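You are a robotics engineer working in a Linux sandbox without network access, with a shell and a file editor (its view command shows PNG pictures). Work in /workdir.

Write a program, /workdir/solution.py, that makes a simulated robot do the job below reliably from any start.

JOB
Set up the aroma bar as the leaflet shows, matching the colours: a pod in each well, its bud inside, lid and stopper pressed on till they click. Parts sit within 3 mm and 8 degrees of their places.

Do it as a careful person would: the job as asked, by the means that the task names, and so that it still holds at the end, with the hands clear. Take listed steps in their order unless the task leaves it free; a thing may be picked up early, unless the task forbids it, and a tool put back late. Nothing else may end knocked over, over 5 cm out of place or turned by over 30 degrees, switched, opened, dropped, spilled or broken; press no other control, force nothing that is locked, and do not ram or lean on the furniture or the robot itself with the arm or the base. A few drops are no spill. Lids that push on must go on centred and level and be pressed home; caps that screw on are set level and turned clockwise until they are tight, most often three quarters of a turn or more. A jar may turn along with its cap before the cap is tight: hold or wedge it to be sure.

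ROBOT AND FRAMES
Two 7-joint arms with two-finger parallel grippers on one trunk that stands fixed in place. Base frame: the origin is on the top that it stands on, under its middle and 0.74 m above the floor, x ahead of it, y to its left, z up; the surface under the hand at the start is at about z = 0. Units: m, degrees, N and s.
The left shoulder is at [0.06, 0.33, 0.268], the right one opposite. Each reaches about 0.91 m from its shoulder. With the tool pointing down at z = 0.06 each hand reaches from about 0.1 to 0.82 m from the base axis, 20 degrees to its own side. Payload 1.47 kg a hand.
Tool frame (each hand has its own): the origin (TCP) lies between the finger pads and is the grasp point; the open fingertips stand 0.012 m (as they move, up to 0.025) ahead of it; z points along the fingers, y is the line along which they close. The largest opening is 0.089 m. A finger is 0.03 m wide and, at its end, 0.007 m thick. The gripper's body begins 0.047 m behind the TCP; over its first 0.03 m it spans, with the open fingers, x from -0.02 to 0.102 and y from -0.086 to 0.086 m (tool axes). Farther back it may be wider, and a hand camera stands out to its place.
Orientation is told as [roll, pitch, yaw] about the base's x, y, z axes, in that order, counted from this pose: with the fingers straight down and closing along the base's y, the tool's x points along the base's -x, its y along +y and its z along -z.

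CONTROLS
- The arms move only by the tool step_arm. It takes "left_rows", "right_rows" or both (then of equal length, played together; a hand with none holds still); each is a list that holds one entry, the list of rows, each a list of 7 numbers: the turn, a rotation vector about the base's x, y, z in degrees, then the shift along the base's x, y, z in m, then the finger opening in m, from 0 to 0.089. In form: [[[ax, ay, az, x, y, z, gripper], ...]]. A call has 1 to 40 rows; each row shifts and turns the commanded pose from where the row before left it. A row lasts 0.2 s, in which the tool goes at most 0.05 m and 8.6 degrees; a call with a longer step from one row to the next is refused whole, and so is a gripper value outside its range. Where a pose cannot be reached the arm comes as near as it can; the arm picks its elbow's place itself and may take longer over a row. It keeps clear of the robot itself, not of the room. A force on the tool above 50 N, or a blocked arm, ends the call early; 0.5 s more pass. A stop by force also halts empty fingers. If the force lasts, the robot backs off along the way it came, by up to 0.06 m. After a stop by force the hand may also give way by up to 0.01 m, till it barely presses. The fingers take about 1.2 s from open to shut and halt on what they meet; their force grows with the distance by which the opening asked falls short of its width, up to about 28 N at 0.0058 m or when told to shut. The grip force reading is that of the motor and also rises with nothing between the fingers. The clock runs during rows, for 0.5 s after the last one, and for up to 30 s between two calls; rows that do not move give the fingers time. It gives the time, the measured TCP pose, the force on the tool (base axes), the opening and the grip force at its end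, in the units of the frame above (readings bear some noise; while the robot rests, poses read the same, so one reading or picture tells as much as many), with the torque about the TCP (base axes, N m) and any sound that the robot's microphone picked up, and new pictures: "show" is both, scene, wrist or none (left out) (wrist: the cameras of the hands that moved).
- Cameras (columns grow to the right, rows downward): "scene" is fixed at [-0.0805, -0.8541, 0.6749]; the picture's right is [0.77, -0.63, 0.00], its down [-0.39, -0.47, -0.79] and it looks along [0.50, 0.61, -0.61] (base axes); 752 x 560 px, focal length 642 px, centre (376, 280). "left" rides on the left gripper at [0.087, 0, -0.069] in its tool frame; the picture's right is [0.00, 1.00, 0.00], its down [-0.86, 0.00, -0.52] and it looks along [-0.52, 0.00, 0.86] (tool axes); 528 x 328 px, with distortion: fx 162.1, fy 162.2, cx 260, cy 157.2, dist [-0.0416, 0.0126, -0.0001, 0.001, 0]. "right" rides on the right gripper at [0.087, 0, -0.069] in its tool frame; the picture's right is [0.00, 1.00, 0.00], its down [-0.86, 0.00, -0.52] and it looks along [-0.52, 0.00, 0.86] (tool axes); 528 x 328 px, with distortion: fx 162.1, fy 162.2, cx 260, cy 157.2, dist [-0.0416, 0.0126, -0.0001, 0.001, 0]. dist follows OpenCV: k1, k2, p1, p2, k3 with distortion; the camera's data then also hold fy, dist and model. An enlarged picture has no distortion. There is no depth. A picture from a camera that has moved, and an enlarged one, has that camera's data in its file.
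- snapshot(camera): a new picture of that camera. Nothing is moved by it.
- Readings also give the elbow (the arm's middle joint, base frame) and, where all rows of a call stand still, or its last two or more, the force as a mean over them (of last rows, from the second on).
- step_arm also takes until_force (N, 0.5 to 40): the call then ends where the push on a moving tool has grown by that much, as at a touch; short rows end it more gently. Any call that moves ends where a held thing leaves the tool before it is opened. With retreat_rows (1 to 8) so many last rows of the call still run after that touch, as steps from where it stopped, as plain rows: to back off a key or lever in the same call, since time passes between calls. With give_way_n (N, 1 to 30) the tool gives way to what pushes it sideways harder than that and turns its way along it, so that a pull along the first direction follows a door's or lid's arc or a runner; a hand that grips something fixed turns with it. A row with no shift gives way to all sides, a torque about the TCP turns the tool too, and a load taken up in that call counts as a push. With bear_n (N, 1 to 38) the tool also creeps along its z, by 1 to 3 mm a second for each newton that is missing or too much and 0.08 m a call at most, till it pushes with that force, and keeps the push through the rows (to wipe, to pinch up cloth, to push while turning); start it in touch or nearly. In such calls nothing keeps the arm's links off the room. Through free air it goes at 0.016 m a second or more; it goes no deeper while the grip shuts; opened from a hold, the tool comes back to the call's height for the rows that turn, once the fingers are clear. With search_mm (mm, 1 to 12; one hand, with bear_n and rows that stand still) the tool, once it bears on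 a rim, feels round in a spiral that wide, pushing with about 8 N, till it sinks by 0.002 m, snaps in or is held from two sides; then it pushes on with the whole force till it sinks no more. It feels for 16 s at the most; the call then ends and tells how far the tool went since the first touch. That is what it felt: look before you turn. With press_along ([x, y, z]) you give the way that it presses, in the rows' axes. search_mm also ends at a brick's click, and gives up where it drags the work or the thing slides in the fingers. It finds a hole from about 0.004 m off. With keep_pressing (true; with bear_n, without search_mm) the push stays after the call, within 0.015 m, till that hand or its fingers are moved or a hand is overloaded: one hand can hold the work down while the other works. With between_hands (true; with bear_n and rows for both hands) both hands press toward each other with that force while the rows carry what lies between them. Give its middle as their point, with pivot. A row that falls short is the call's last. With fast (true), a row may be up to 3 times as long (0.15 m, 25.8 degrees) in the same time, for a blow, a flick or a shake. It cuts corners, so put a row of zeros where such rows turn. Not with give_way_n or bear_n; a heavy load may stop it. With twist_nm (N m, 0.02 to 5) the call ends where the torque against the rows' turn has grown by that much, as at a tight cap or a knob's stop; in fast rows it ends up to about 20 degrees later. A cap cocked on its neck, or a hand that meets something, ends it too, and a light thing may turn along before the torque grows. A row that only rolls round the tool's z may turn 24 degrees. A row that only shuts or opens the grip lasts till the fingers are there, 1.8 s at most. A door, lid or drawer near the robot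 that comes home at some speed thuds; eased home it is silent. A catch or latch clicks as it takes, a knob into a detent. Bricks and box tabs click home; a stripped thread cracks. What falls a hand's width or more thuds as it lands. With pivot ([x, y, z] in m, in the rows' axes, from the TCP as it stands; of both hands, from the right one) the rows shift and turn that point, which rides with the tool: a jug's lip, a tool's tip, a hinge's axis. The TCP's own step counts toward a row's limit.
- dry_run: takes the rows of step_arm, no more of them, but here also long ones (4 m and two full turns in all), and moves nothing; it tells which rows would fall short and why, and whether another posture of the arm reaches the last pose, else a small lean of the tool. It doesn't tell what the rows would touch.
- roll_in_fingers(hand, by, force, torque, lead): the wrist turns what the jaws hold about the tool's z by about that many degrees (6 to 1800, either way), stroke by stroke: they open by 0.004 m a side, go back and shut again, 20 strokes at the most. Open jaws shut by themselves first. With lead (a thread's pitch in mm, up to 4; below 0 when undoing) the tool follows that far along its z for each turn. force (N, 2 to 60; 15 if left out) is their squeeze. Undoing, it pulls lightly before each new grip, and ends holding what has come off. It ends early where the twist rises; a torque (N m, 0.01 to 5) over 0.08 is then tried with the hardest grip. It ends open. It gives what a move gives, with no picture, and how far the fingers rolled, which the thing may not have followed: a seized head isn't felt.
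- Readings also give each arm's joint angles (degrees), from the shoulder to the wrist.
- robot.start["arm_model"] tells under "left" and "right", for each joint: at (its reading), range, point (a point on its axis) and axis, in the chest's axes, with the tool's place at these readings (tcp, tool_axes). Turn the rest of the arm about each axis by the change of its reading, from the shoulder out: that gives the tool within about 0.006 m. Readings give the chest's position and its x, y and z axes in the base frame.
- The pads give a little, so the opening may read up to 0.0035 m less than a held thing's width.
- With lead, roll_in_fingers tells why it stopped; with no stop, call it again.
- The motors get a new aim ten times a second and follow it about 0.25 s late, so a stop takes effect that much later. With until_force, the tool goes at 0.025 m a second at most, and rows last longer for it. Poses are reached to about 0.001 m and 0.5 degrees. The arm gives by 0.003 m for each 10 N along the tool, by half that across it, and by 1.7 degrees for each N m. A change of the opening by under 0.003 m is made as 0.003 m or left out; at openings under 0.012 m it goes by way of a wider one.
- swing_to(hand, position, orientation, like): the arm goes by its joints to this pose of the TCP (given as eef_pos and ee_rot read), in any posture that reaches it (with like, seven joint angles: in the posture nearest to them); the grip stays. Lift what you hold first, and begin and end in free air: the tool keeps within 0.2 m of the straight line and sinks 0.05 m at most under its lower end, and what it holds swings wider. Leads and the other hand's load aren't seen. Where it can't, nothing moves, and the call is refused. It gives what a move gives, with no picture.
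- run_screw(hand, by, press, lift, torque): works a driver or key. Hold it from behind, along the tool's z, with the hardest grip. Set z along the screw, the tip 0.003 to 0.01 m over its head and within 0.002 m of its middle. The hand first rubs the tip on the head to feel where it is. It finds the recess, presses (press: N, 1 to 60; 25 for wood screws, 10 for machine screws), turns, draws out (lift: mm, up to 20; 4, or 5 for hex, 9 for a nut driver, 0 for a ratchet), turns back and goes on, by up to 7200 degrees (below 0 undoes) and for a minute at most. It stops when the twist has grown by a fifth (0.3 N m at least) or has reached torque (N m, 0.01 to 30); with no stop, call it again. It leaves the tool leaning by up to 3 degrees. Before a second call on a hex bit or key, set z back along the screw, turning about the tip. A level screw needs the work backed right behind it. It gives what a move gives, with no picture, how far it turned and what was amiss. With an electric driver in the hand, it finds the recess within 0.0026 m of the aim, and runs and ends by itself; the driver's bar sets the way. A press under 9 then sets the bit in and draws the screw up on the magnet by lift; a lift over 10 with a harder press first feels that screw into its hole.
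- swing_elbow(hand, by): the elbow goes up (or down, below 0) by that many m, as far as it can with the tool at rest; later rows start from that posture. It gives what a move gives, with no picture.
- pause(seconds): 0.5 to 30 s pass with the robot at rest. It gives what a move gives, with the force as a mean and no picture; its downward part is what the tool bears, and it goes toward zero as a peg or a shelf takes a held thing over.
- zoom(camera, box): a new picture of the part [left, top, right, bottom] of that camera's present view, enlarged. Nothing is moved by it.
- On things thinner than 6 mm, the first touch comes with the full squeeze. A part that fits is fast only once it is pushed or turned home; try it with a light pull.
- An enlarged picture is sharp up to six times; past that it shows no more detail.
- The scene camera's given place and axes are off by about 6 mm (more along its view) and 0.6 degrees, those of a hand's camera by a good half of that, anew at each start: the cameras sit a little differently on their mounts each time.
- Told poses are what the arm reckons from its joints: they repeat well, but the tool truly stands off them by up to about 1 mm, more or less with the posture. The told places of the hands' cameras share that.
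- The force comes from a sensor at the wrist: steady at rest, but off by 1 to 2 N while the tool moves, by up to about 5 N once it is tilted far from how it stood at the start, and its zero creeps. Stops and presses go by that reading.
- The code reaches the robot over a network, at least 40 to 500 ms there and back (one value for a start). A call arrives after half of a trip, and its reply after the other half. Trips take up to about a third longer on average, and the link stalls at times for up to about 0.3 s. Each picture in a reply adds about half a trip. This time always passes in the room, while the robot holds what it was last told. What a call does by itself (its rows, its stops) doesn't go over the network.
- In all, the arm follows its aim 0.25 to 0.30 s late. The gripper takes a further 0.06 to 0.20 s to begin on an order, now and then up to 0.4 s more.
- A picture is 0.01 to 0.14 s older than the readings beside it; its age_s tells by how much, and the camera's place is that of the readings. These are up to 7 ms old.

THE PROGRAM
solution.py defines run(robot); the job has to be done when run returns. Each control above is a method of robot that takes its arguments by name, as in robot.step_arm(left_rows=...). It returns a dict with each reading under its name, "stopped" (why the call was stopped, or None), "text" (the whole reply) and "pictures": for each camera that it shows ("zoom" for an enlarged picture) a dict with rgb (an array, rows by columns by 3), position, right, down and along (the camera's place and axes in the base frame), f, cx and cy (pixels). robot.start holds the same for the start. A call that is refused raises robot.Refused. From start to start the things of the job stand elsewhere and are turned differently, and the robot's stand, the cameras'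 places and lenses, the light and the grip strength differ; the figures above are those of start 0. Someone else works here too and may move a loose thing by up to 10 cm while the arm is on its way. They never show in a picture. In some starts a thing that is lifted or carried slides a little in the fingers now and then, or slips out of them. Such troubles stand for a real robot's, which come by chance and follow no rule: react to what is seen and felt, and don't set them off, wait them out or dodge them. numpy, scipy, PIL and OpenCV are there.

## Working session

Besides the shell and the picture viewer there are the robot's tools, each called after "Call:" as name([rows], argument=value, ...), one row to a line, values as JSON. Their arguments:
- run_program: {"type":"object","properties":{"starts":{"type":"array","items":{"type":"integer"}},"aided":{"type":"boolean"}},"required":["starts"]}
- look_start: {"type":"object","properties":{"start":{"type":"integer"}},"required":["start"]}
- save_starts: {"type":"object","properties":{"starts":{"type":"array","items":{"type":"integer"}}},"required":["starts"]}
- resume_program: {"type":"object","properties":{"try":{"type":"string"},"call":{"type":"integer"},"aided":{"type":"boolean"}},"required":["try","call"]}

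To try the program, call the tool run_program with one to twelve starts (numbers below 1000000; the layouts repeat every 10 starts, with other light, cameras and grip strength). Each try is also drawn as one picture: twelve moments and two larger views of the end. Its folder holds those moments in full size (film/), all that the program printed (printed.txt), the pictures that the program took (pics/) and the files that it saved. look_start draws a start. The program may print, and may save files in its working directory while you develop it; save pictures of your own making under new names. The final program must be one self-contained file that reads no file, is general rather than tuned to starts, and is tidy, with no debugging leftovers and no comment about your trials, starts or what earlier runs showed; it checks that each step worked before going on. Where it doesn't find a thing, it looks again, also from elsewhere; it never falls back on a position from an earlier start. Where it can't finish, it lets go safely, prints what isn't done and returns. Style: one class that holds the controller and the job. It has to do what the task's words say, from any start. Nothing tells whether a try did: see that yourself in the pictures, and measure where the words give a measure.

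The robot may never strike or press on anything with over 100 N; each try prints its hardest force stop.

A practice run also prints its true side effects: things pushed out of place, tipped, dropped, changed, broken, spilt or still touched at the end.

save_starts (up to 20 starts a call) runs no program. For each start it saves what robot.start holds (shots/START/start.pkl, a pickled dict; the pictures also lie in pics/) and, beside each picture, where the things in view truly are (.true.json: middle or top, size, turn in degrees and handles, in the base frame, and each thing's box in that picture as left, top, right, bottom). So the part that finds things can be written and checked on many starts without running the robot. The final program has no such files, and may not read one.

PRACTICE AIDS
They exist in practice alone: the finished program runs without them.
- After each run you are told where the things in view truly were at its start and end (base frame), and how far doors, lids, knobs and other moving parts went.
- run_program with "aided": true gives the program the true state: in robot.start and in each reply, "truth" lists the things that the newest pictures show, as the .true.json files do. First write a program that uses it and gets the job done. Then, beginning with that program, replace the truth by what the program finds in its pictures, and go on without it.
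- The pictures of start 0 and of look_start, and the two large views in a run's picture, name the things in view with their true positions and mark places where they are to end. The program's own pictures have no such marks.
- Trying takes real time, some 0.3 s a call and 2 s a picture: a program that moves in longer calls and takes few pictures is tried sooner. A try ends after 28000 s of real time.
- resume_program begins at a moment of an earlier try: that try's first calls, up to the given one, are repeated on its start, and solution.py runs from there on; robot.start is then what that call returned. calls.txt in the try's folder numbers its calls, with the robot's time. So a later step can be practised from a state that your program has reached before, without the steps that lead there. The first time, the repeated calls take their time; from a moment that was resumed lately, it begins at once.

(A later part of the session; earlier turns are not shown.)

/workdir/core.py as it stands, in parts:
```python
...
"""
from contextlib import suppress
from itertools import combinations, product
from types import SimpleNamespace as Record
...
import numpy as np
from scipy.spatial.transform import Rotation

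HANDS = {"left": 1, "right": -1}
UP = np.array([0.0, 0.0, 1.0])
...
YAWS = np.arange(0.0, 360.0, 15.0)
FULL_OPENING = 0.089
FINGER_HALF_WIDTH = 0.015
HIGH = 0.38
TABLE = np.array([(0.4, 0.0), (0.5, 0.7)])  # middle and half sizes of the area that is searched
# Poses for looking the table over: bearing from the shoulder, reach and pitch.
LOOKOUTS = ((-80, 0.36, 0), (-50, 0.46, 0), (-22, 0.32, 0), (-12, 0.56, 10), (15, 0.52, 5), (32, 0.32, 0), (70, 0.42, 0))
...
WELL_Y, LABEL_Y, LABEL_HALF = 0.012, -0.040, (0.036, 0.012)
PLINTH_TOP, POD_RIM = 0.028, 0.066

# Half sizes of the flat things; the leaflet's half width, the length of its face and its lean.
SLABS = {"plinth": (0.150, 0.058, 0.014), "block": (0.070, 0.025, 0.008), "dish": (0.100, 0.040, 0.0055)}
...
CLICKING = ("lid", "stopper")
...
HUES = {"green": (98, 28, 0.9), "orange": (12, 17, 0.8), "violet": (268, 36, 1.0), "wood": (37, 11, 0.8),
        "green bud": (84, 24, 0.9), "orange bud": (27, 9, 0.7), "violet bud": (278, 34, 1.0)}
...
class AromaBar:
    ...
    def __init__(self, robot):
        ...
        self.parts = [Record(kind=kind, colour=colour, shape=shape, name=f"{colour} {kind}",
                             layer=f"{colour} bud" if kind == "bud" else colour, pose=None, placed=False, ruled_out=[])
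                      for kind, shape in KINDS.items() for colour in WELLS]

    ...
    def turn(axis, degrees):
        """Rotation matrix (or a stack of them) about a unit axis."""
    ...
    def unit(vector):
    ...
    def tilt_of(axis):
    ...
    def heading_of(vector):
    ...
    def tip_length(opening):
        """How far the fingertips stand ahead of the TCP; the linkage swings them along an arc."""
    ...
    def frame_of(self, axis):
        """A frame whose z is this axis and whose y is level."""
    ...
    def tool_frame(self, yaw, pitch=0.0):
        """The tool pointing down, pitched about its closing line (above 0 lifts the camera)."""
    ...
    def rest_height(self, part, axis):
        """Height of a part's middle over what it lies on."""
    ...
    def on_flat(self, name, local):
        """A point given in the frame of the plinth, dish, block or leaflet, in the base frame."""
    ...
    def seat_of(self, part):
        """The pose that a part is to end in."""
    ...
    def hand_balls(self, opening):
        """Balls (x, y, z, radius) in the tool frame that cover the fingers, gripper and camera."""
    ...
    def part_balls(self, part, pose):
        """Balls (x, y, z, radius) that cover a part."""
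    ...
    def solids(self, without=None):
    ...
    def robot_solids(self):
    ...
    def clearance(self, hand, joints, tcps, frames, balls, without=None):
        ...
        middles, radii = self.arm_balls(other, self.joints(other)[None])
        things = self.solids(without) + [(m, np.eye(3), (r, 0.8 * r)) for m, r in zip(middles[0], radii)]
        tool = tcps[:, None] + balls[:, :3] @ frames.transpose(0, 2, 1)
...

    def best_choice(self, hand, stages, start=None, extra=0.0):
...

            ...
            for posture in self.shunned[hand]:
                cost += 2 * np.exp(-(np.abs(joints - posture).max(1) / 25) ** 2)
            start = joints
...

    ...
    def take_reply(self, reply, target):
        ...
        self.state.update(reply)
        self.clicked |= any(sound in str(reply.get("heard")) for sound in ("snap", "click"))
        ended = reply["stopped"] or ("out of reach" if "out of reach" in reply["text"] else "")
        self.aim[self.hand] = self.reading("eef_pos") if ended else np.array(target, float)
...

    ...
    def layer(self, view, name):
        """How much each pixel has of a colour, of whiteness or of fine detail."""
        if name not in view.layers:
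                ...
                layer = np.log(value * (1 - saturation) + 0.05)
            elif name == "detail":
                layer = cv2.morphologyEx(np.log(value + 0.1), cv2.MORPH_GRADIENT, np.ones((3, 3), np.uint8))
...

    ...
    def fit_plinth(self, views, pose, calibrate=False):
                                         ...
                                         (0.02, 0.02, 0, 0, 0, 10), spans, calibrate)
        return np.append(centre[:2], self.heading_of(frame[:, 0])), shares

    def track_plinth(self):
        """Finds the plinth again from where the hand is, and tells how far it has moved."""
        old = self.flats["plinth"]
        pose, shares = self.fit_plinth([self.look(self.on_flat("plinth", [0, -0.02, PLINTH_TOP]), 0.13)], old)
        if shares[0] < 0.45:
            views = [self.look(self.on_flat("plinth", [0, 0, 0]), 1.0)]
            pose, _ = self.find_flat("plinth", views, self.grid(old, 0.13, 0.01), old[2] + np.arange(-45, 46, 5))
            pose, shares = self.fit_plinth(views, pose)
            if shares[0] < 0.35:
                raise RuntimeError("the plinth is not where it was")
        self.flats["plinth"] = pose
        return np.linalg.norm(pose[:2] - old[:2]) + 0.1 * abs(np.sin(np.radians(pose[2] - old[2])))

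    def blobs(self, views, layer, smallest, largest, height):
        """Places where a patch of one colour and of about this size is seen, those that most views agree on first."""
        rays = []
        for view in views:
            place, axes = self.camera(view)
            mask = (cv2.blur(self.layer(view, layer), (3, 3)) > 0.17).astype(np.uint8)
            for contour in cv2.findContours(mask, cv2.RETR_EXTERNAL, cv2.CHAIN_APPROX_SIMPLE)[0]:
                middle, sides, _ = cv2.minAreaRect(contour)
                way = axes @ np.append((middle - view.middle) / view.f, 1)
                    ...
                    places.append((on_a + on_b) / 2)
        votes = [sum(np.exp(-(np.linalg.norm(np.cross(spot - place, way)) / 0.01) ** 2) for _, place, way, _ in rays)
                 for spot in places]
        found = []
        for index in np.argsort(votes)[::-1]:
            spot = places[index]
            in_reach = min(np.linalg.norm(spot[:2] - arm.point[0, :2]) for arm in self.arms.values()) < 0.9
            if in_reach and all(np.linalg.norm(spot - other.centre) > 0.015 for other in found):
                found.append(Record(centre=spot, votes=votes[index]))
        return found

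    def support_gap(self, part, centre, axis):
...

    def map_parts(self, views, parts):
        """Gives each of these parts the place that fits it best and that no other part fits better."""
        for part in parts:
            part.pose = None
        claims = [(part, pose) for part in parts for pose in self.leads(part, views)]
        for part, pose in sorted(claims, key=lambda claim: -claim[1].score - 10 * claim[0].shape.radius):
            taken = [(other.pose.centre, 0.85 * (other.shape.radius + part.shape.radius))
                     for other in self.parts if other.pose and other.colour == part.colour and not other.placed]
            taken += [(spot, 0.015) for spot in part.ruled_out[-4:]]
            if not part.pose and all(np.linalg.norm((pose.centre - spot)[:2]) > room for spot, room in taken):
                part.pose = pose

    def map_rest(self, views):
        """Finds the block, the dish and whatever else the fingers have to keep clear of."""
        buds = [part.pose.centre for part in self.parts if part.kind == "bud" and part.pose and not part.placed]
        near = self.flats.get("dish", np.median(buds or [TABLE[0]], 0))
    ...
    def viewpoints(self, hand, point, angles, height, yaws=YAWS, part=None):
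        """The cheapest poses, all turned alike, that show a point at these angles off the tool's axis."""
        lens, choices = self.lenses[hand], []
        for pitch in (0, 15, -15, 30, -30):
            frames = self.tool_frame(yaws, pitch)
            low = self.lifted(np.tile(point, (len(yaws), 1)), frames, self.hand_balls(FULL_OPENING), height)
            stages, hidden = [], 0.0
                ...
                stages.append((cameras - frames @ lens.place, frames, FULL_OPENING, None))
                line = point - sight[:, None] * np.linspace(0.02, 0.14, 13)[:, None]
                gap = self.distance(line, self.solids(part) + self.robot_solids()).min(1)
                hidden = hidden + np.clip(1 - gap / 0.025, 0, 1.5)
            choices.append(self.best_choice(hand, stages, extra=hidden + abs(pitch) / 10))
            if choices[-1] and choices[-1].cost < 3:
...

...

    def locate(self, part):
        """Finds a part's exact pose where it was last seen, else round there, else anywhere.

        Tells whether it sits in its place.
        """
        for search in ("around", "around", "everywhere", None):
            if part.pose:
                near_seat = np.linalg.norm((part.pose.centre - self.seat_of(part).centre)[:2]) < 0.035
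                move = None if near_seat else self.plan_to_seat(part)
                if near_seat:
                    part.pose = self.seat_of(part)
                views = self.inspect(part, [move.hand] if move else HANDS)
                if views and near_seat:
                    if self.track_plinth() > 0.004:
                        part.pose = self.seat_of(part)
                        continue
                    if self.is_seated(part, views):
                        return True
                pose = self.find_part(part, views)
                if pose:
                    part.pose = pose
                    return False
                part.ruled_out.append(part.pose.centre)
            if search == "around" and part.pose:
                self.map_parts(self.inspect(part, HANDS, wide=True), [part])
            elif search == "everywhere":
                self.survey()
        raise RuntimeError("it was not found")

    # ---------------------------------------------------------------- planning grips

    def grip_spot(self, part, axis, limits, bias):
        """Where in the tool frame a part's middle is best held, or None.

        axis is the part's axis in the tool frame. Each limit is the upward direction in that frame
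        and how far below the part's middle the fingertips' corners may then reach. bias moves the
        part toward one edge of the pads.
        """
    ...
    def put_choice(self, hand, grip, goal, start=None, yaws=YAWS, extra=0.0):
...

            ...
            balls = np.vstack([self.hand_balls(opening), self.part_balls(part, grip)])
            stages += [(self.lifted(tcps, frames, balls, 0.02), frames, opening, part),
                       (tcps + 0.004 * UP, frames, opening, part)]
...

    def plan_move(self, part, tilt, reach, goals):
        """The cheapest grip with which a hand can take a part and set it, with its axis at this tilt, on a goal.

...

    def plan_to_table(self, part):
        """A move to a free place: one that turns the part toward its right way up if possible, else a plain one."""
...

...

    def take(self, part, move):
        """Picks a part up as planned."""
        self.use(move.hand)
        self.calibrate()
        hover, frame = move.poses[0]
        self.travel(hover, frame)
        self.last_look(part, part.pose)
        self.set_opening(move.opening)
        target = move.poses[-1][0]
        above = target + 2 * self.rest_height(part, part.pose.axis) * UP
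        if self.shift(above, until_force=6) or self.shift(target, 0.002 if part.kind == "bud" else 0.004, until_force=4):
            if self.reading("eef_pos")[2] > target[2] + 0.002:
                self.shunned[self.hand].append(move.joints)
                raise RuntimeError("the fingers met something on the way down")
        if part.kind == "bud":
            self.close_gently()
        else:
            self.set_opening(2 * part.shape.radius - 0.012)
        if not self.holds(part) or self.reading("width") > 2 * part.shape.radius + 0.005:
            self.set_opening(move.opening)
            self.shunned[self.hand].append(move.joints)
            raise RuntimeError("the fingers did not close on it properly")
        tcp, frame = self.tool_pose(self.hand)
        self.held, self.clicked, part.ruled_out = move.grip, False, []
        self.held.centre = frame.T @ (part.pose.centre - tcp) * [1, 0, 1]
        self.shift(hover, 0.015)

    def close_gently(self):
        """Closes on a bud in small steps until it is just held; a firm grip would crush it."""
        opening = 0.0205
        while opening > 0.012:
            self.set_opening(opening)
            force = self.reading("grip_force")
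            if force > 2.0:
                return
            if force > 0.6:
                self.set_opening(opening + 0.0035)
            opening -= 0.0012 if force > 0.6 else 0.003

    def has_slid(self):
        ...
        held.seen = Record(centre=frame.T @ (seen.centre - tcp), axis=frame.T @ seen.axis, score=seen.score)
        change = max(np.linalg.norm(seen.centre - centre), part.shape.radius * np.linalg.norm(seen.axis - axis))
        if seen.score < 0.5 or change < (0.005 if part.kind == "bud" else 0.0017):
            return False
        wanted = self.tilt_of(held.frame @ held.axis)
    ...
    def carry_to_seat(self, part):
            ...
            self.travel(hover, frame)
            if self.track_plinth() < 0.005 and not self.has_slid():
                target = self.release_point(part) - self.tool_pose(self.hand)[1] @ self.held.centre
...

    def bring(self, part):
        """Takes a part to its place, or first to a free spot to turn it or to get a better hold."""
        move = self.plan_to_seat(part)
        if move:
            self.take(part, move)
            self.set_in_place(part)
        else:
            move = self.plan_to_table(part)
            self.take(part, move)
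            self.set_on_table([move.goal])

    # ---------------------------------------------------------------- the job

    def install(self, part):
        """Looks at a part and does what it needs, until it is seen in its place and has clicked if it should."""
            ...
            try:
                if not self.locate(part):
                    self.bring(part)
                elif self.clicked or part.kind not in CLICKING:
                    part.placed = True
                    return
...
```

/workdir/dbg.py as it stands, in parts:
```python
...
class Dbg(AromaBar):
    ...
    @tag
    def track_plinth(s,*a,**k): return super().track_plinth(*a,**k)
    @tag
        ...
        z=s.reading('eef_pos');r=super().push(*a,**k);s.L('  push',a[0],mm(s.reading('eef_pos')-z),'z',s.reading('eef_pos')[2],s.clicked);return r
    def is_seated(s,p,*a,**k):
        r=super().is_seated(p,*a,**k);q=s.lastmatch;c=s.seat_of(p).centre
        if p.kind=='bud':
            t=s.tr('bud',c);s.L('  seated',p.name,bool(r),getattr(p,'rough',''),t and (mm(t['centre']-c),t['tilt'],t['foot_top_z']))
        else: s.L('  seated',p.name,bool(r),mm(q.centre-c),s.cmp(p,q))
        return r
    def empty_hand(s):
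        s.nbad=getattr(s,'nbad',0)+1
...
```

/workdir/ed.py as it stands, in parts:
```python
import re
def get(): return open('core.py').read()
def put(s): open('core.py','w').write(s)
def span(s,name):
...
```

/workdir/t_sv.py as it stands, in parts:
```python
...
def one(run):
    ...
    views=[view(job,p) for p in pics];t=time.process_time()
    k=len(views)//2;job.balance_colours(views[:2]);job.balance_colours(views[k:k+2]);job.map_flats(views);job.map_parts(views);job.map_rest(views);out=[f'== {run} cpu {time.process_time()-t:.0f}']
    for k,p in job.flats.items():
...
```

```bash
cd /workdir && grep -n -A14 "take.*goal \[329.1, -192.8, 67\|locate violet lid" runs/017_start0/log.txt | cut -c1-220 | head -50; tail -32 runs/017_start0/log.txt | cut -c1-220
```

```text
114:[323 447s] locate violet lid [449.9, -453.0, 7.0] tilt 0 hd -51 sc 0.90 | err [0.9, -0.0, 0.0] true tilt 0 yaw -104.0
115-[323 447s]   take right cost 1.4 tilt 0 -> 0 spot [0.0, 0.0, 16.6] goal [329.2, -192.6, 67.0] [-18.0, 12.0, 0.0, 142.0, -0.0, 26.0, 18.0]
116-[330 460s]   held [-0.2, 0.0, 16.9] ('true', [-0.4, 0.3, 16.3], 0) cmd 0.046 0.058 27.9
117-[332 462s]   plinth [258.3, -126.8] -49.89 [0.55] ([0.259, -0.128, 0.014], -50.0)
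118-[333 462s]   grip  violet lid was [-0.2, 0.0, 16.9] seen [0.3, 0.3, 16.9] [ 0.02 -0.   -1.  ] 0.67 ('true', [-0.3, 0.1, 16.8], 0) 0.058 28.0
119-[337 468s]   lower [-0.3, -0.1, 2.6]
120-[340 471s]   push 7 [0.8, 0.1, -1.2] z 0.0853 False
121-[348 479s]   plinth [257.0, -126.4] -49.9 [0.54] ([0.259, -0.128, 0.014], -50.0)
122-[348 479s]   seated violet lid True [1.8, -0.6, 2.9] [329.1, -191.9, 69.9] tilt 5 hd -13 sc 0.81 | err [0.1, 0.1, -0.1] true tilt 4 yaw -89.0
123:[348 479s] locate violet lid [328.7, -191.7, 67.0] tilt 0 hd 0 sc 0.00 | err [-0.3, 0.3, -3.0] true tilt 4 yaw -89.0
124-  [357] heard snap [[0.3, -0.1, 0.2], [-1.7, -1.5, 2.4]]
125-  [357] STOP stopped in row 1 (right hand): the held thing left the tool; the commanded pose is now the measured  [([0.2027, 0.7246, 0.3798], 0.0144, 0.1), ([0.3285, -0.1908, 0.0997], 0.0196, 0.0)]
126-  [359] heard pop [[0.1, 0.1, 0.2], [-0.7, -0.4, 1.5]]
127-  [359] STOP stopped in row 1 (right hand): the held thing left the tool; the commanded pose is now the measured  [([0.2027, 0.7246, 0.3798], 0.0144, 0.0), ([0.3299, -0.1895, 0.0995], 0.0196, 0.0)]
128-[360 495s]   push 42 [2.7, 1.9, -1.5] z 0.1008 True
129-[367 502s]   plinth [257.8, -127.3] -49.91 [0.57] ([0.259, -0.127, 0.014], -50.0)
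130-[367 502s]   seated violet lid True [2.1, -0.3, 2.7] [330.3, -192.5, 69.7] tilt 5 hd -16 sc 0.81 | err [0.3, -0.5, -0.3] true tilt 4 yaw -89.0
131:[367 502s] locate violet lid [327.3, -191.4, 67.0] tilt 0 hd 0 sc 0.00 | err [-2.7, 0.6, -3.0] true tilt 4 yaw -89.0
132-[367 502s] INSTALLED violet lid cpu 1.4
133-[371 508s] locate green stopper [279.6, -423.9, 10.5] tilt 0 hd -7 sc 0.95 | err [-0.4, 0.1, -0.5] true tilt 0 yaw 68.0
134-[371 508s]   take right cost 3.2 tilt 10 -> 10 spot [9.5, 0.0, 22.7] goal [205.8, -46.8, 77.5] [-25.0, -14.0, 0.0, 168.0, 8.0, 35.0, 20.0]
135-[378 522s]   held [9.6, 0.0, 23.1] ('true', [9.5, -0.1, 23.0], 0) cmd 0.008 0.0192 28.4
136-[381 526s]   plinth [259.6, -127.1] -50.15 [0.75] ([0.259, -0.127, 0.014], -50.0)
137-[382 526s]   grip  green stopper was [9.6, 0.0, 23.1] seen [9.9, 0.3, 23.7] [-0.17  0.   -0.99] 0.84 ('true', [9.7, 0.1, 22.7], 0) 0.0196 28.6
138-[386 532s]   lower [0.2, 0.1, 4.5]
139-[390 536s]   push 7 [0.6, 0.6, -2.9] z 0.1035 False
140-[398 544s]   plinth [259.4, -127.0] -49.93 [0.55] ([0.259, -0.127, 0.014], -50.0)
141-[398 544s]   seated green stopper True [1.3, 1.0, 1.8] [208.7, -45.6, 79.3] tilt 1 hd 4 sc 0.86 | err [0.7, 0.4, 0.3] true tilt 0 yaw 98.0
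142-[398 544s] locate green stopper [208.0, -46.5, 77.5] tilt 0 hd 0 sc 0.00 | err [-0.0, -0.5, -1.5] true tilt 0 yaw 98.0
143-  [406] heard snap [[0.0, 0.0, 0.3], [-3.5, -7.3, 23.2]]
144-[407 555s]   push 42 [0.2, 0.0, -1.0] z 0.1128 True
145-[414 561s]   plinth [259.0, -127.1] -49.98 [0.56] ([0.259, -0.127, 0.014], -50.0)
[689 992s]   lower [-0.4, -0.8, -1.6]
[696 1001s] locate violet stopper [339.5, -461.3, 10.0] tilt 90 hd 52 sc 0.93 | err [-0.5, -0.3, -0.0] true tilt 90 yaw 141.0
[696 1001s]   take right cost 0.8 tilt 0 -> 0 spot [0.5, 0.0, 17.2] goal [340.0, -460.0, 10.0] [-25.0, -4.0, 0.0, 162.0, -0.0, 22.0, 103.0]
[703 1015s]   held [0.8, 0.0, 17.8] ('true', [0.2, 0.0, 18.5], 90) cmd 0.008 0.0188 27.9
[705 1016s]   grip SLID violet stopper was [0.8, 0.0, 17.8] seen [0.0, 0.6, 19.5] [-1.  0.  0.] 0.86 ('true', [1.2, 0.2, 18.1], 90) 0.0188 27.6
[707 1017s]   grip  violet stopper was [0.0, 0.0, 19.5] seen [-0.7, 0.4, 19.9] [-1.    0.   -0.01] 0.86 ('true', [1.1, 0.1, 17.8], 90) 0.0188 27.9
[710 1026s]   lower [0.3, -0.0, -1.7]
[717 1034s] locate violet stopper [339.6, -460.5, 10.0] tilt 90 hd 52 sc 0.94 | err [-0.4, -0.5, -0.0] true tilt 90 yaw 142.0
[717 1034s]   take right cost 0.7 tilt 0 -> 0 spot [0.5, 0.0, 17.2] goal [340.0, -460.0, 10.0] [-25.0, -4.0, 0.0, 162.0, -0.0, 22.0, 103.0]
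[724 1047s]   held [0.7, -0.0, 17.5] ('true', [0.5, -0.7, 17.6], 90) cmd 0.008 0.0188 25.0
[726 1048s]   grip SLID violet stopper was [0.7, -0.0, 17.5] seen [-0.0, 0.5, 19.0] [-1.  0.  0.] 0.87 ('true', [0.7, -0.0, 17.7], 90) 0.0188 24.5
[728 1050s]   grip  violet stopper was [-0.0, 0.0, 19.0] seen [-0.8, 0.4, 19.7] [-1.  0. -0.] 0.87 ('true', [0.1, -0.3, 17.8], 90) 0.0188 24.6
[731 1058s]   lower [0.1, -0.1, -1.5]
[738 1066s] locate violet stopper [339.9, -460.7, 10.0] tilt 90 hd 52 sc 0.95 | err [-0.1, -0.7, 0.0] true tilt 90 yaw 142.0
[738 1066s]   take right cost 0.7 tilt 0 -> 0 spot [0.5, 0.0, 17.2] goal [340.0, -460.0, 10.0] [-25.0, -3.0, 0.0, 162.0, -0.0, 22.0, 103.0]
[745 1080s]   held [0.3, 0.0, 17.3] ('true', [0.5, 0.1, 17.5], 90) cmd 0.008 0.0188 27.6
[747 1081s]   grip SLID violet stopper was [0.3, 0.0, 17.3] seen [-0.4, 0.5, 19.0] [-1.  0.  0.] 0.86 ('true', [0.5, -0.0, 17.7], 90) 0.0188 27.5
[749 1082s]   grip  violet stopper was [-0.4, 0.0, 19.0] seen [-1.1, 0.8, 19.6] [-1.  0. -0.] 0.86 ('true', [0.2, -0.1, 17.8], 90) 0.0188 27.4
[752 1091s]   lower [0.2, -0.5, -1.9]
[759 1099s] locate violet stopper [339.7, -460.7, 10.0] tilt 90 hd 53 sc 0.94 | err [-0.3, 0.3, 0.0] true tilt 90 yaw 142.0
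[759 1099s]   take right cost 0.8 tilt 0 -> 0 spot [0.5, 0.0, 17.2] goal [340.0, -460.0, 10.0] [-25.0, -4.0, 0.0, 162.0, -0.0, 22.0, 102.0]
[766 1113s]   held [0.3, 0.0, 17.3] ('true', [0.6, -0.1, 17.1], 90) cmd 0.008 0.0188 26.7
[768 1114s]   grip SLID violet stopper was [0.3, 0.0, 17.3] seen [-0.4, 0.6, 18.9] [-1.  0.  0.] 0.87 ('true', [-0.1, -0.4, 17.7], 90) 0.0188 27.3
[770 1115s]   grip  violet stopper was [-0.4, 0.0, 18.9] seen [-1.1, 0.6, 19.4] [-1.    0.   -0.01] 0.87 ('true', [0.0, -0.1, 17.5], 90) 0.0188 26.9
[773 1124s]   lower [0.3, 0.1, -1.9]
[780 1132s] locate violet stopper [339.5, -460.7, 10.0] tilt 90 hd 53 sc 0.95 | err [-0.5, -0.7, 0.0] true tilt 90 yaw 143.0
[780 1132s]   take right cost 0.8 tilt 0 -> 0 spot [0.5, 0.0, 17.2] goal [340.0, -460.0, 10.0] [-25.0, -4.0, 0.0, 162.0, -0.0, 22.0, 102.0]
[787 1146s]   held [0.4, 0.0, 17.6] ('true', [-0.0, 0.2, 18.3], 90) cmd 0.008 0.0188 28.3
[789 1147s]   grip  violet stopper was [0.4, 0.0, 17.6] seen [-0.3, 0.3, 19.1] [-1. -0. -0.] 0.84 ('true', [-0.2, -0.3, 17.7], 90) 0.0188 27.3
[792 1155s]   lower [0.3, 0.1, 0.1]
[794 1158s] FAILED violet stopper cpu 15.8
PRINT Not done: violet stopper.
```

```bash
cd /workdir && export OMP_NUM_THREADS=1 OPENBLAS_NUM_THREADS=1 && cat > e1.py <<'E'
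from ed import *
rep('''        self.clicked |= any(sound in str(reply.get("heard")) for sound in ("snap", "click"))
''','''        for sound in re.findall("snap|click|pop", str(reply.get("heard"))):
            self.clicked = sound != "pop"
''')
rep('from contextlib import suppress\n','import re\nfrom contextlib import suppress\n')
rep('''things = self.solids(without) + [(m, np.eye(3), (r, 0.8 * r)) for m, r in zip(middles[0], radii)]''',
'''things = self.solids(without) + [(m, np.eye(3), (r, 0.8 * r)) for m, r in zip(middles[0], radii + 0.04)]
        things.append((self.arms[other].point[0] * [1, 1, 0.5], np.eye(3), (0.1, 0.18)))''')
rep('cost += 2 * np.exp(-(np.abs(joints - posture).max(1) / 25) ** 2)',
    'cost += 2 * np.exp(-(np.abs((joints - posture) / JOINT_SPREAD).max(1)) ** 2)')
rep('HIGH = 0.38\n','HIGH = 0.38\nJOINT_SPREAD = np.array([20] * 6 + [50])  # how far postures may differ and still count as alike\n')
method('close_gently','''
    def close_gently(self):
        """Closes on a bud until it is just held, since a firm grip would crush it.

        The gripper makes no change under 3 mm, so each small step starts from a wider opening.
        """
        for opening in np.arange(0.0205, 0.013, -0.0006):
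            self.set_opening(opening)
            if self.reading("grip_force") > 1.8:
                return
            self.set_opening(opening + 0.0035)
''')
method('track_plinth','''
    def track_plinth(self):
        """Finds the plinth again, from where the hand is or else from above, and tells whether either has moved."""
        old, labels = self.flats["plinth"], self.on_flat("plinth", [0, -0.02, PLINTH_TOP])
        pose, (share,) = self.fit_plinth([self.look(labels, 0.13)], old)
        moved = np.linalg.norm(pose[:2] - old[:2]) + 0.1 * abs(np.radians(pose[2] - old[2]))
        if moved < 0.003 and share > 0.2:
            self.flats["plinth"] = old + share ** 2 * (pose - old)
            return False
        if share < 0.45:
            choice = self.viewpoints(self.hand, labels, [15], 0.22)
            if choice:
                self.travel(*choice.poses[0])
            views = [self.look(labels, 0.25)]
            pose, _ = self.find_flat("plinth", views, self.grid(old, 0.13, 0.01), old[2] + np.arange(-45, 46, 5))
            pose, (share,) = self.fit_plinth(views, pose)
            if share < 0.3:
                raise RuntimeError("the plinth is not where it was")
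        self.flats["plinth"] = pose
        return True
''')
rep('''        return np.append(centre[:2], self.heading_of(frame[:, 0])), shares''',
    '''        return np.append(centre[:2], pose[2] + self.heading_of(self.turn(UP, -pose[2]) @ frame[:, 0])), shares''')
rep('''        votes = [sum(np.exp(-(np.linalg.norm(np.cross(spot - place, way)) / 0.01) ** 2) for _, place, way, _ in rays)
                 for spot in places]
        found = []
        for index in np.argsort(votes)[::-1]:
            spot = places[index]
            in_reach = min(np.linalg.norm(spot[:2] - arm.point[0, :2]) for arm in self.arms.values()) < 0.9
            if in_reach and all(np.linalg.norm(spot - other.centre) > 0.015 for other in found):
                found.append(Record(centre=spot, votes=votes[index]))
        return found
''','''        misses = np.array([np.linalg.norm(np.cross(places - place, way), axis=1) for _, place, way, _ in rays])
        votes, found = np.exp(-(misses / 0.01) ** 2) * (misses < 0.015), []
        while votes.any():
            best = votes.sum(0).argmax()
            if min(np.linalg.norm(places[best][:2] - arm.point[0, :2]) for arm in self.arms.values()) < 0.9:
                found.append(Record(centre=places[best], votes=votes[:, best].sum()))
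            votes[votes[:, best] > 0] = 0
        return found
''')
method('map_parts','''
    def map_parts(self, views, parts):
        """Gives each of these parts the place that fits it best and that no other part fits better."""
        for part in parts:
            part.pose = None
        claims = [(part, pose) for part in parts for pose in self.leads(part, views)]
        for part, pose in claims:
            pose.score -= 0.1 * sum(np.linalg.norm((pose.centre - spot)[:2]) < 0.02 for spot in part.missed_at)
        for part, pose in sorted(claims, key=lambda claim: -claim[1].score - 10 * claim[0].shape.radius):
            taken = [(other.pose.centre, 0.85 * (other.shape.radius + part.shape.radius))
                     for other in self.parts if other.pose and other.colour == part.colour and not other.placed]
            free = all(np.linalg.norm((pose.centre - spot)[:2]) > room for spot, room in taken)
            if free and pose.score > 0.3 and not part.pose:
                part.pose = pose
''')
s=get().replace('ruled_out','missed_at');put(s)
rep('''                line = point - sight[:, None] * np.linspace(0.02, 0.14, 13)[:, None]
                gap = self.distance(line, self.solids(part) + self.robot_solids()).min(1)
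                hidden = hidden + np.clip(1 - gap / 0.025, 0, 1.5)
''','''                line = point - sight[:, None] * np.linspace(start, 0.2, 18)[:, None]
                gap = self.distance(line, self.solids(part) + self.robot_solids()).min(1)
                hidden = hidden + 5 * np.clip(1 - gap / radius, 0, 2)
''')
rep('''        lens, choices = self.lenses[hand], []
''','''        lens, choices = self.lenses[hand], []
        radius = part.shape.radius + 0.004 if part else 0.02
        start = 1.5 * (radius + max(POD_RIM - point[2], 0) * (point[2] > PLINTH_TOP + 0.01))
''')
method('inspect','''
    def inspect(self, part, angles, height, radius, preferred=None):
        """Views, at these angles off the vertical, of the surroundings of where a part is thought to be."""
        choices = [self.viewpoints(hand, part.pose.centre, angles, height, part=part) for hand in HANDS]
        choice = min(filter(None, choices), key=lambda choice: choice.cost + 3 * (choice.hand != preferred), default=None)
        if not choice:
            return []
        self.use(choice.hand)
        self.calibrate()
        self.rise()
        if self.opening[self.hand] < FULL_OPENING:
            self.set_opening(FULL_OPENING)
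        views = []
        for pose in choice.poses:
            self.travel(*pose)
            views.append(self.look(part.pose.centre, radius))
        return views
''')
method('is_seated','''
    def is_near_seat(self, part):
        return np.linalg.norm((part.pose.centre - self.seat_of(part).centre)[:2]) < 0.025

    def is_seated(self, part, views):
        """Whether close views show a pod, lid or stopper in its place, centred and level."""
        seat = self.seat_of(part)
        pose = self.match(part, views, seat.centre + 0.001 * UP, UP, (0.003, 0.003, 0.003, 4, 4, 0))
        off = pose.centre - seat.centre
        return pose.score > 0.5 and np.hypot(*off[:2]) < 0.003 and abs(off[2]) < 0.0038 and self.tilt_of(pose.axis) < 6

    def bud_top(self, part, views):
        """The highest point of a bud inside its pod, or None if the pod is empty.

        The bud differs from the pod's floor in hue; its height is where its grain matches in both views.
        """
        flat = self.grid(np.zeros(2), 0.021, 0.0005).reshape(85, 85, 2)
        points = np.dstack([flat, np.zeros(flat.shape[:2])]) + self.seat_of(part).centre
        inside = np.linalg.norm(flat, axis=2) < 0.0205
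        pod_hue, bud_hue = HUES[part.colour][0], HUES[part.layer][0]
        hue = ((self.sample(views[0], "hue", points) - pod_hue + 180) % 360 - 180) * np.sign(bud_hue - pod_hue)
        hue = cv2.medianBlur(np.nan_to_num(hue).astype(np.float32), 5)
        floor, bud = np.percentile(hue[inside], (25, 88))
        patch = cv2.morphologyEx((inside & (hue > (floor + bud) / 2)).astype(np.uint8), cv2.MORPH_OPEN, np.ones((7, 7))) > 0
        if bud - floor < 4.5 or patch.sum() < 400:
            return None
        sight = self.camera(views[0])[0] - points
        levels = points + np.multiply.outer(np.arange(0, 0.032, 0.001), sight / sight[..., 2:])
        first = np.nan_to_num(self.sample(views[0], "grain", points)) * patch
        second = np.nan_to_num(self.sample(views[1], "grain", levels)) * patch
        both, one, other = (gaussian_filter(a * b, (0, 8, 8)) for a, b in
                            ((first, second), (first[None], first), (second, second)))
        likeness = both / np.sqrt(one * other + 1e-12)
        surface = np.take_along_axis(levels, likeness.argmax(0)[None, ..., None], 0)[0][patch]
        surface = surface[np.argsort(-likeness.max(0)[patch])[:len(surface) * 2 // 3]]
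        part.dbg = (round(float(bud - floor), 1), int(patch.sum()), np.round(np.percentile(surface[:, 2], (10, 50, 75, 90)) * 1000), np.round(np.median(likeness.max(0)[patch]), 2))
        return np.median(surface[np.argsort(-surface[:, 2])[:len(surface) // 3]], 0)
''')
rep('from scipy.spatial.transform','from scipy.ndimage import gaussian_filter\nfrom scipy.spatial.transform')
rep('''            elif name == "detail":''','''            elif name == "hue":
                layer = hue
            elif name == "grain":
                layer = np.log((cv2.GaussianBlur(value, (0, 0), 1.5) + 0.05) / (cv2.GaussianBlur(value, (0, 0), 6) + 0.05))
            elif name == "detail":''')
rep('"""How much each pixel has of a colour, of whiteness or of fine detail."""','"""Each pixel\'s hue or grain, or how much it has of a colour, of whiteness or of fine detail."""')
method('locate','''
    def locate(self, part):
        """Finds a part's exact pose where it was last seen, else round there, else anywhere.

        Tells whether it sits in its place.
        """
        for search in ("around", "around", "everywhere", None):
            if part.pose:
                near_seat = self.is_near_seat(part)
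                in_pod = near_seat and part.kind == "bud"
                move = None if near_seat else self.plan_to_seat(part)
                if near_seat:
                    part.pose = self.seat_of(part)
                views = self.inspect(part, (0, 18) if in_pod else (8, 42), 0.06, part.shape.radius + 0.03,
                                     move and move.hand)
                if views and near_seat:
                    top = self.bud_top(part, views) if in_pod else None
                    if top is not None:
                        part.pose = Record(centre=top - part.shape.half * UP, axis=UP)
                        return top[2] < BUD_ROOM
                    if not in_pod and self.is_seated(part, views):
                        return True
                    if self.track_plinth():
                        part.pose = self.seat_of(part)
                        continue
                pose = self.find_part(part, views)
                if pose:
                    part.pose = pose
                    self.clutter = [spot for spot in self.clutter if np.linalg.norm(spot - pose.centre[:2]) > 0.03]
                    return False
                part.missed_at.append(part.pose.centre)
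            if search == "around" and part.pose:
                self.map_parts(self.inspect(part, (0, 24), 0.2, 0.22), [part])
            elif search == "everywhere":
                self.survey()
        raise RuntimeError("it was not found")
''')
rep('''PLINTH_TOP, POD_RIM = 0.028, 0.066
''','''PLINTH_TOP, POD_RIM = 0.028, 0.066
BUD_ROOM = 0.062  # a bud that is seen to reach higher would be squashed by the lid
''')
method('plan_move','''
    def approaches(self, axis, tilt):
        """Ways to take a part and turn its axis to this tilt: (cost, tool frames to take it, to set it down)."""
        change, heading = tilt - self.tilt_of(axis), self.heading_of(axis)
        sizes = (0, 10, 20, 30) if abs(change) < 20 else np.array([0.39, 0.33, 0.45]) * change
        for rank, size in enumerate(sizes):
            for pitch in {size, -size}:
                if abs(change) < 20 and abs(axis[2]) > 0.95:
                    set_down = self.tool_frame(YAWS, pitch)
                    yield 1.2 * rank, self.turn(self.frame_of(axis)[:, 1], -change) @ set_down, set_down
                    continue
                for way in (1, -1):
                    yaws = heading + 90 - 90 * way + (YAWS if abs(axis[2]) > 0.998 else np.zeros(1))
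                    if abs(pitch - way * change) < 72:
                        yield 1.2 * rank, self.tool_frame(yaws, pitch - way * change), self.tool_frame(yaws, pitch)

    def plan_move(self, part, tilt, reach, goals):
        """The cheapest grip with which a hand can take a part and set it, with its axis at this tilt, on a goal.

        goals gives each hand's possible places for the part's middle.
        """
        pose, shape, best = part.pose, part.shape, None
        for (cost, frames, set_down), bias, play in product(self.approaches(pose.axis, tilt),
                                                            (0, 0.008, -0.008), (0.016, 0.008)):
            cost += 2.0 * bool(bias) + 2.0 * (play < 0.01)
            if best and cost + 1.0 > best.cost:
                continue
            axis = frames[0].T @ pose.axis
            limits = [(frame[2], self.rest_height(part, pose.axis) - 0.0025) for frame in frames]
            spot = self.grip_spot(part, axis, limits + [(set_down[0][2], reach)], bias)
            if spot is None:
                continue
            opening = 2 * shape.radius + play + 0.003 * (part.kind == "bud")
            tcps = pose.centre - frames @ spot
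            balls = np.vstack([self.hand_balls(opening), self.part_balls(part, Record(centre=spot, axis=axis))])
            lifts = self.lifted(tcps, frames, balls, 0.04) - tcps
            lifts -= 0.06 * self.unit(frames[:, :, 2] * [1, 1, 0]) * self.meets_robot(part, lifts)[:, None]
            stages = [(tcps + share * lifts, frames, opening, part) for share in (1, 0.4, 0)]
            for hand in goals:
                take = self.best_choice(hand, stages, extra=np.where(self.meets_robot(part, lifts), np.inf, cost))
                if not take:
                    continue
                take.opening = opening
                take.grip = Record(part=part, centre=spot, axis=axis, frame=set_down[take.index])
                for goal in goals[hand]:
                    put = self.put_choice(hand, take.grip, goal, take.joints)
                    if put:
                        take.goal, take.cost = goal, take.cost + put.cost
                        best = self.cheapest([best, take])
                        break
        return best

    def meets_robot(self, part, lifts):
        """For each of these shifts of a part, whether it would bring the part against the robot's trunk."""
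        path = part.pose.centre + np.multiply.outer(np.linspace(0.2, 1, 5), lifts)
        return self.distance(path, self.robot_solids()[:3]).min(0) < np.hypot(part.shape.radius, part.shape.half) + 0.003
''')
after('plan_to_table','''
    def plan_out_of_pod(self, part):
        """A move that takes a bud, which stands on end in its pod, by its tip and sets it on the table."""
        frames, opening = self.tool_frame(YAWS), 0.04
        tcp = np.append(part.pose.centre[:2], POD_RIM + 0.0005 + self.tip_length(2 * part.shape.radius))
        stages = [(np.tile(tcp + lift * UP, (len(YAWS), 1)), frames, opening, part) for lift in (0.05, 0.01)]
        move = self.cheapest(self.best_choice(hand, stages) for hand in HANDS)
        if not move:
            raise RuntimeError("it stands on end in its pod, out of reach")
        frame = frames[move.index]
        move.poses.append((tcp, frame))
        move.opening = opening
        move.grip = Record(part=part, centre=frame.T @ (part.pose.centre - tcp), axis=-UP, frame=frame)
        return move
''')
method('take','''
    def take(self, part, move):
        """Picks a part up as planned."""
        self.use(move.hand)
        self.calibrate()
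        (hover, frame), (above, _), (target, _) = move.poses
        self.travel(hover, frame)
        if not self.is_near_seat(part):
            self.last_look(part, part.pose)
        self.set_opening(move.opening)
        if not self.shift(above, until_force=6):
            self.shift(target, 0.002 if part.kind == "bud" else 0.004, until_force=4)
        arrived = np.linalg.norm(self.reading("eef_pos") - target) < 0.003
        if arrived and part.kind == "bud":
            self.close_gently()
        elif arrived:
            self.set_opening(2 * part.shape.radius - 0.012)
        if not (arrived and self.holds(part) and self.reading("width") < 2 * part.shape.radius + 0.005):
            self.shunned[self.hand].append(move.joints)
            self.set_opening(move.opening)
            self.shift(hover, 0.015)
            raise RuntimeError("the fingers did not close on it properly" if arrived else "the fingers met something")
        tcp, frame = self.tool_pose(self.hand)
        self.held, self.clicked, part.missed_at = move.grip, False, []
        self.held.centre = frame.T @ (part.pose.centre - tcp) * [1, 0, 1]
        self.shift(hover, 0.015)
''')
method('bring','''
    def bring(self, part):
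        """Takes a part to its place, or first to a free spot to turn it or to get a better hold."""
        if part.kind == "bud" and self.is_near_seat(part):
            self.take(part, self.plan_out_of_pod(part))
            self.set_on_table(self.free_spots(part, [self.hand]))
        elif move := self.plan_to_seat(part):
            self.take(part, move)
            self.set_in_place(part)
        else:
            move = self.plan_to_table(part)
            self.take(part, move)
            self.set_on_table([move.goal])
''')
rep('if self.track_plinth() < 0.005 and not self.has_slid():','if not (self.track_plinth() or self.has_slid()):')
rep('''        change = max(np.linalg.norm(seen.centre - centre), part.shape.radius * np.linalg.norm(seen.axis - axis))
        if seen.score < 0.5 or change < (0.005 if part.kind == "bud" else 0.0017):
''','''        sideways = np.linalg.norm(np.cross(seen.centre - centre, self.unit(centre - views[0].place)))
        change = max(1.2 * sideways, part.shape.radius * np.linalg.norm(seen.axis - axis))
        if seen.score < 0.45 or change < (0.0035 if part.kind == "bud" else 0.0017):
''')
rep('''stages += [(self.lifted(tcps, frames, balls, 0.02), frames, opening, part),''','''stages += [(self.lifted(tcps, frames, balls, 0.045), frames, opening, part),''')
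rep('''                if not self.locate(part):
                    self.bring(part)
                elif self.clicked or part.kind not in CLICKING:
''','''                if not (self.clicked and part.kind in CLICKING or self.locate(part)):
                    self.bring(part)
                elif self.clicked or part.kind not in CLICKING:
''')
E
python3 e1.py && cat t_sv.py t_loc.py
```

```text
from off import *
import glob
from multiprocessing import Pool
runs=sorted(r.split('/')[-1] for r in glob.glob('runs/015_*'))+['014_start9']
if len(sys.argv)>1: runs=[r.split('/')[-1] for a in sys.argv[1:] for r in sorted(glob.glob(f'runs/{a}*'))]
def one(run):
    cv2.setNumThreads(1)
    job,pics=load(run);pics=[p for p in pics if p['tag']==['survey']];tr=truths(pics)
    views=[view(job,p) for p in pics];t=time.process_time()
    k=len(views)//2;job.balance_colours(views[:2]);job.balance_colours(views[k:k+2]);job.map_flats(views);job.map_parts(views);job.map_rest(views);out=[f'== {run} cpu {time.process_time()-t:.0f}']
    for k,p in job.flats.items():
        t=near(tr,k,p)
        if t: out.append(f"{k} {np.round(1000*(p[:2]-t['centre'][:2])).tolist() if k!='leaflet' else round(1000*np.linalg.norm(p[:2]-t['centre'][:2]))} {(p[2]-t['yaw']+90)%180-90:.0f};")
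    out.append('\n   ')
    for part in job.parts:
        p=part.pose
        if not p: out.append(part.name+' NONE;');continue
        t=near(tr,part.kind,p.centre)
        e=np.linalg.norm(p.centre-t['centre'])*1000 if t else -1
        out.append(f"{part.kind[0]}{part.colour[0]} {e:.0f}{'!!' if e>8 else ''}/{p.score:.2f}"+('' if abs(job.tilt_of(p.axis)-part.shape.tilt)<5 else f'/T{job.tilt_of(p.axis):.0f}'))
    tins=[t for t in tr if 'tin' in t['name']]
    out.append('\n    clutter '+str([(np.round(c,2).tolist(),'tin' if any(np.linalg.norm(c[:2]-t['centre'][:2])<0.035 for t in tins) else '?') for c in job.clutter])+f' ntins {len(tins)}')
    return ' '.join(out)
if __name__=='__main__':
    with Pool(2) as P:
        for o in P.imap(one,runs): print(o)
from off import *
import glob
from multiprocessing import Pool
def one(run):
    cv2.setNumThreads(1)
    job,pics=load(run);prep(job,pics);out=[];done={};ims=[]
    for a,b in zip(pics,pics[1:]):
        if a['tag']==b['tag'] and a['tag'][-1:] and a['tag'][-1].startswith('locate') and min(a['pic']['f'],b['pic']['f'])>300 and not done.get(a['tag'][-1]):
            done[a['tag'][-1]]=1
            part=part_of(job,a['tag'][-1][7:]);sel,vs=at(job,pics,a['n'],b['n']);t0=time.process_time()
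            p=job.find_part(part,vs);t=p and near((a['truth'] or [])+(b['truth'] or []),part.kind,p.centre)
            out.append(f"{part.kind[0]}{part.colour[0]} "+(f"{p.score:.2f}/{np.linalg.norm(p.centre-t['centre'])*1000 if t else -1:.1f}"+(f"/T{job.tilt_of(p.axis):.0f}" if abs(job.tilt_of(p.axis)-part.shape.tilt)>1 else '') if p else f"None@{a['n']}"))
    return run+' '+'; '.join(out)
if __name__=='__main__':
    runs=[r.split('/')[-1] for a in sys.argv[1:] for r in sorted(glob.glob(f'runs/{a}*'))]
    with Pool(2) as P:
        for o in P.imap(one,runs): print(o)
```

```bash
cd /workdir && export OMP_NUM_THREADS=1 OPENBLAS_NUM_THREADS=1 && sed -i 's/job.map_parts(views);/job.map_parts(views,job.parts);/' t_sv.py && time python3 t_sv.py 015 017 && python3 t_loc.py 015 017
```

```text
== 015_start0 cpu 9 plinth [-2.0, -3.0] -0; leaflet 99 -1; block [-3.0, -1.0] -0; dish [-3.0, 0.0] -1; 
    pg 6/0.71 po 5/0.69 pv 4/0.70 bg 7/0.79 bo 6/0.77 bv 6/0.78 lg 6/0.61 lo 2/0.64 lv 4/0.70 sg 6/0.79 so 4/0.82 sv 4/0.79 
    clutter [([0.67, 0.32], 'tin'), ([0.69, 0.2], 'tin')] ntins 3
== 015_start1 cpu 8 plinth [-1.0, 6.0] 0; leaflet 93 -0; block [3.0, 3.0] -0; dish [-0.0, 2.0] 1; 
    pg 6/0.69 po 3/0.67 pv 2/0.70 bg 7/0.79 bo 6/0.76 bv 5/0.72 lg 1/0.70 lo 1/0.61 lv 2/0.71 sg 3/0.81 so 6/0.80 sv 3/0.77 
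    clutter [([0.89, 0.32], '?'), ([0.83, 0.24], 'tin'), ([0.23, -0.38], '?')] ntins 1
== 015_start15 cpu 8 plinth [-0.0, 3.0] -0; leaflet 98 -0; block [1.0, 2.0] -0; dish [-2.0, 1.0] -1; 
    pg 2/0.71 po 3/0.73 pv 3/0.74 bg 6/0.75 bo 5/0.76 bv 7/0.69 lg 4/0.73 lo 4/0.71 lv 4/0.74 sg 3/0.82 so 4/0.78 sv 4/0.83 
    clutter [([0.23, -0.45], '?')] ntins 1
== 015_start2 cpu 8 plinth [0.0, 3.0] 1; leaflet 98 0; block [1.0, -3.0] 2; dish [-3.0, 4.0] -0; 
    pg 4/0.66 po 1/0.63 pv 2/0.63 bg 4/0.79 bo 4/0.75 bv 4/0.76 lg 2/0.65 lo 1/0.58 lv 0/0.69 sg 1/0.81 so 3/0.77 sv 2/0.72 
    clutter [([0.04, 0.71], '?'), ([0.26, 0.42], '?'), ([0.34, 0.35], 'tin')] ntins 1
== 015_start34 cpu 9 plinth [1.0, -1.0] -1; leaflet 96 -0; block [0.0, -2.0] 0; dish [1.0, 2.0] -0; 
    pg 1/0.67 po 3/0.67 pv 2/0.69 bg 4/0.78 bo 4/0.78 bv 4/0.74 lg 3/0.72 lo 2/0.61 lv 3/0.74 sg 2/0.72 so 2/0.79 sv 2/0.83 
    clutter [([0.26, 0.41], '?'), ([0.34, 0.35], 'tin')] ntins 1
== 015_start43 cpu 9 plinth [-1.0, 0.0] 1; leaflet 90 0; block [1.0, 4.0] -1; dish [3.0, 2.0] -1; 
    pg 5/0.69 po 6/0.67 pv 4/0.72 bg 5/0.76 bo 6/0.74 bv 5/0.71 lg 7/0.75 lo 7/0.68 lv 1/0.72 sg 8/0.83 so 3/0.82 sv 9!!/0.83 
    clutter [([0.25, 0.41], '?'), ([0.34, 0.36], 'tin')] ntins 1
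== 015_start48 cpu 8 plinth [-1.0, 2.0] -0; leaflet 97 0; block [-1.0, 1.0] -1; dish [2.0, 1.0] -1; 
    pg 1/0.69 po 6/0.59 pv 5/0.67 bg 4/0.74 bo 5/0.70 bv 5/0.63 lg 3/0.73 lo 3/0.69 lv 2/0.78 sg 2/0.85 so 3/0.82 sv 2/0.83 
    clutter [([0.27, 0.44], '?')] ntins 2
== 015_start6 cpu 8 plinth [1.0, 2.0] -1; leaflet 93 1; block [-1.0, 1.0] 0; dish [3.0, 4.0] -0; 
    pg 3/0.68 po 5/0.71 pv 1/0.66 bg 6/0.71 bo 5/0.65 bv 6/0.63 lg 5/0.74 lo 5/0.68 lv 3/0.75 sg 2/0.83 so 1/0.79 sv 2/0.83 
    clutter [([0.26, 0.41], '?'), ([0.34, 0.37], 'tin')] ntins 1
== 015_start7 cpu 8 plinth [3.0, 6.0] -2; leaflet 92 -0; block [6.0, -1.0] 1; dish [7.0, 0.0] 1; 
    pg 3/0.71 po 6/0.63 pv 6/0.71 bg 10!!/0.75 bo 8/0.74 bv 6/0.65 lg 10!!/0.70 lo 3/0.66 lv 5/0.71 sg 6/0.74 so 9!!/0.78 sv 5/0.76 
    clutter [([0.9, 0.32], '?'), ([0.84, 0.24], 'tin'), ([0.24, -0.38], '?')] ntins 1
== 017_start0 cpu 11 plinth [-3.0, -2.0] -0; leaflet 98 -1; block [-3.0, -2.0] -1; dish [-4.0, -2.0] -1; 
    pg 5/0.72 po 4/0.70 pv 3/0.69 bg 6/0.81 bo 7/0.78 bv 6/0.79 lg 5/0.70 lo 5/0.66 lv 5/0.72 sg 6/0.82 so 4/0.82 sv 5/0.75 
    clutter [([0.67, 0.31], 'tin'), ([0.47, 0.81], '?'), ([0.7, 0.21], 'tin'), ([0.67, -0.62], 'tin')] ntins 3
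== 017_start1 cpu 11 plinth [1.0, 4.0] 0; leaflet 97 0; block [5.0, 3.0] 0; dish [-0.0, 1.0] -1; 
    pg 5/0.63 po 3/0.69 pv 4/0.69 bg 6/0.80 bo 6/0.77 bv 5/0.72 lg 1/0.74 lo 2/0.64 lv 1/0.74 sg 2/0.81 so 3/0.81 sv 3/0.79 
    clutter [([0.84, 0.23], 'tin'), ([0.23, -0.37], 'tin'), ([0.03, -0.0], '?')] ntins 2
== 017_start48 cpu 11 plinth [-1.0, 1.0] -0; leaflet 98 0; block [-1.0, 2.0] -1; dish [-1.0, 1.0] 1; 
    pg 2/0.69 po 4/0.73 pv 2/0.72 bg 7/0.75 bo 6/0.69 bv 4/0.64 lg 3/0.80 lo 2/0.71 lv 2/0.79 sg 3/0.86 so 3/0.84 sv 2/0.82 
    clutter [([0.19, 0.49], 'tin'), ([0.28, 0.42], 'tin'), ([0.86, -0.19], 'tin')] ntins 3
== 017_start9 cpu 11 plinth [-2.0, -2.0] -1; leaflet 96 -0; block [-2.0, 1.0] 1; dish [-2.0, -1.0] 0; 
    pg 2/0.73 po 1/0.73 pv 1/0.69 bg 6/0.78 bo 4/0.78 bv 5/0.77 lg 3/0.73 lo 3/0.73 lv 4/0.78 sg 4/0.86 so 3/0.82 sv 3/0.83 
    clutter [([0.25, 0.41], 'tin'), ([0.34, 0.37], 'tin')] ntins 2
015_start0 
015_start1 
015_start15 
015_start2 
015_start34 
015_start43 
015_start48 
015_start6 
015_start7 
017_start0 pg 0.78/0.2; po 0.79/0.2; pv 0.76/0.1; bg 0.72/1.8; bo 0.70/0.8; bv 0.79/1.9; lg 0.90/0.3; lo 0.88/0.4; lv 0.90/0.9; sg 0.95/0.6; so 0.94/0.7; sv 0.95/0.6/T180
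017_start1 pg 0.72/1.6; po 0.79/1.4; pv 0.72/1.1; bg 0.77/1.2
017_start48 pg None@78
017_start9 pg 0.79/0.7; po 0.79/0.8; pv 0.76/0.3; bg 0.79/1.4; bo 0.80/0.4; bv 0.81/0.9; lg None@241; lo 0.88/0.3; lv 0.89/0.3; sg 0.98/0.8; so 0.97/1.0; sv 0.96/0.6
real	1m7.288s
user	2m0.753s
sys	0m1.810s
```

```bash
cd /workdir && python3 - <<'E'
s=open('dbg.py').read()
a=s.index("        if p.kind=='bud':\n            t=s.tr('bud',c)");b=s.index("        return r\n    def empty_hand")
s=s[:a]+"        s.L('  seated',p.name,bool(r),mm(q.centre-c),s.cmp(p,q))\n"+s[b:]
s=s.replace("    def empty_hand(s):","""    def bud_top(s,p,v):
        p.dbg=None;r=super().bud_top(p,v);c=s.seat_of(p).centre;t=s.tr('bud',c)
        s.L('  budtop',p.name,r is not None and mm(r-c*[1,1,0]),p.dbg,t and (mm(t['centre']-c),t['tilt'],t['foot_top_z']));return r
    def empty_hand(s):""")
open('dbg.py','w').write(s)
E
cat core.py dbg.py > solution.py; cat >> solution.py <<'E'
class T(Dbg):
    def __init__(s,r):
        log(list(r.start), list(r.start.get('pictures',{})))
        super().__init__(r)
    def run(s):
        for p in s.parts[:3]: p.placed=True
        s.hand='right';s.flats={'plinth':np.array([.259,-.127,-50.])}
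        s.survey()
        for p in s.parts[3:6]:
            p.pose=s.seat_of(p);s.install(p)
JOB=T
E
sed -n 226,232p runs/017_start0/calls.txt | cut -c1-200
```

```text
226 329.6 s zoom
227 331.0 s swing_to
228 331.2 s zoom
229 331.5 s zoom
230 333.8 s swing_to
231 334.0 s zoom
232 335.5 s swing_to
```

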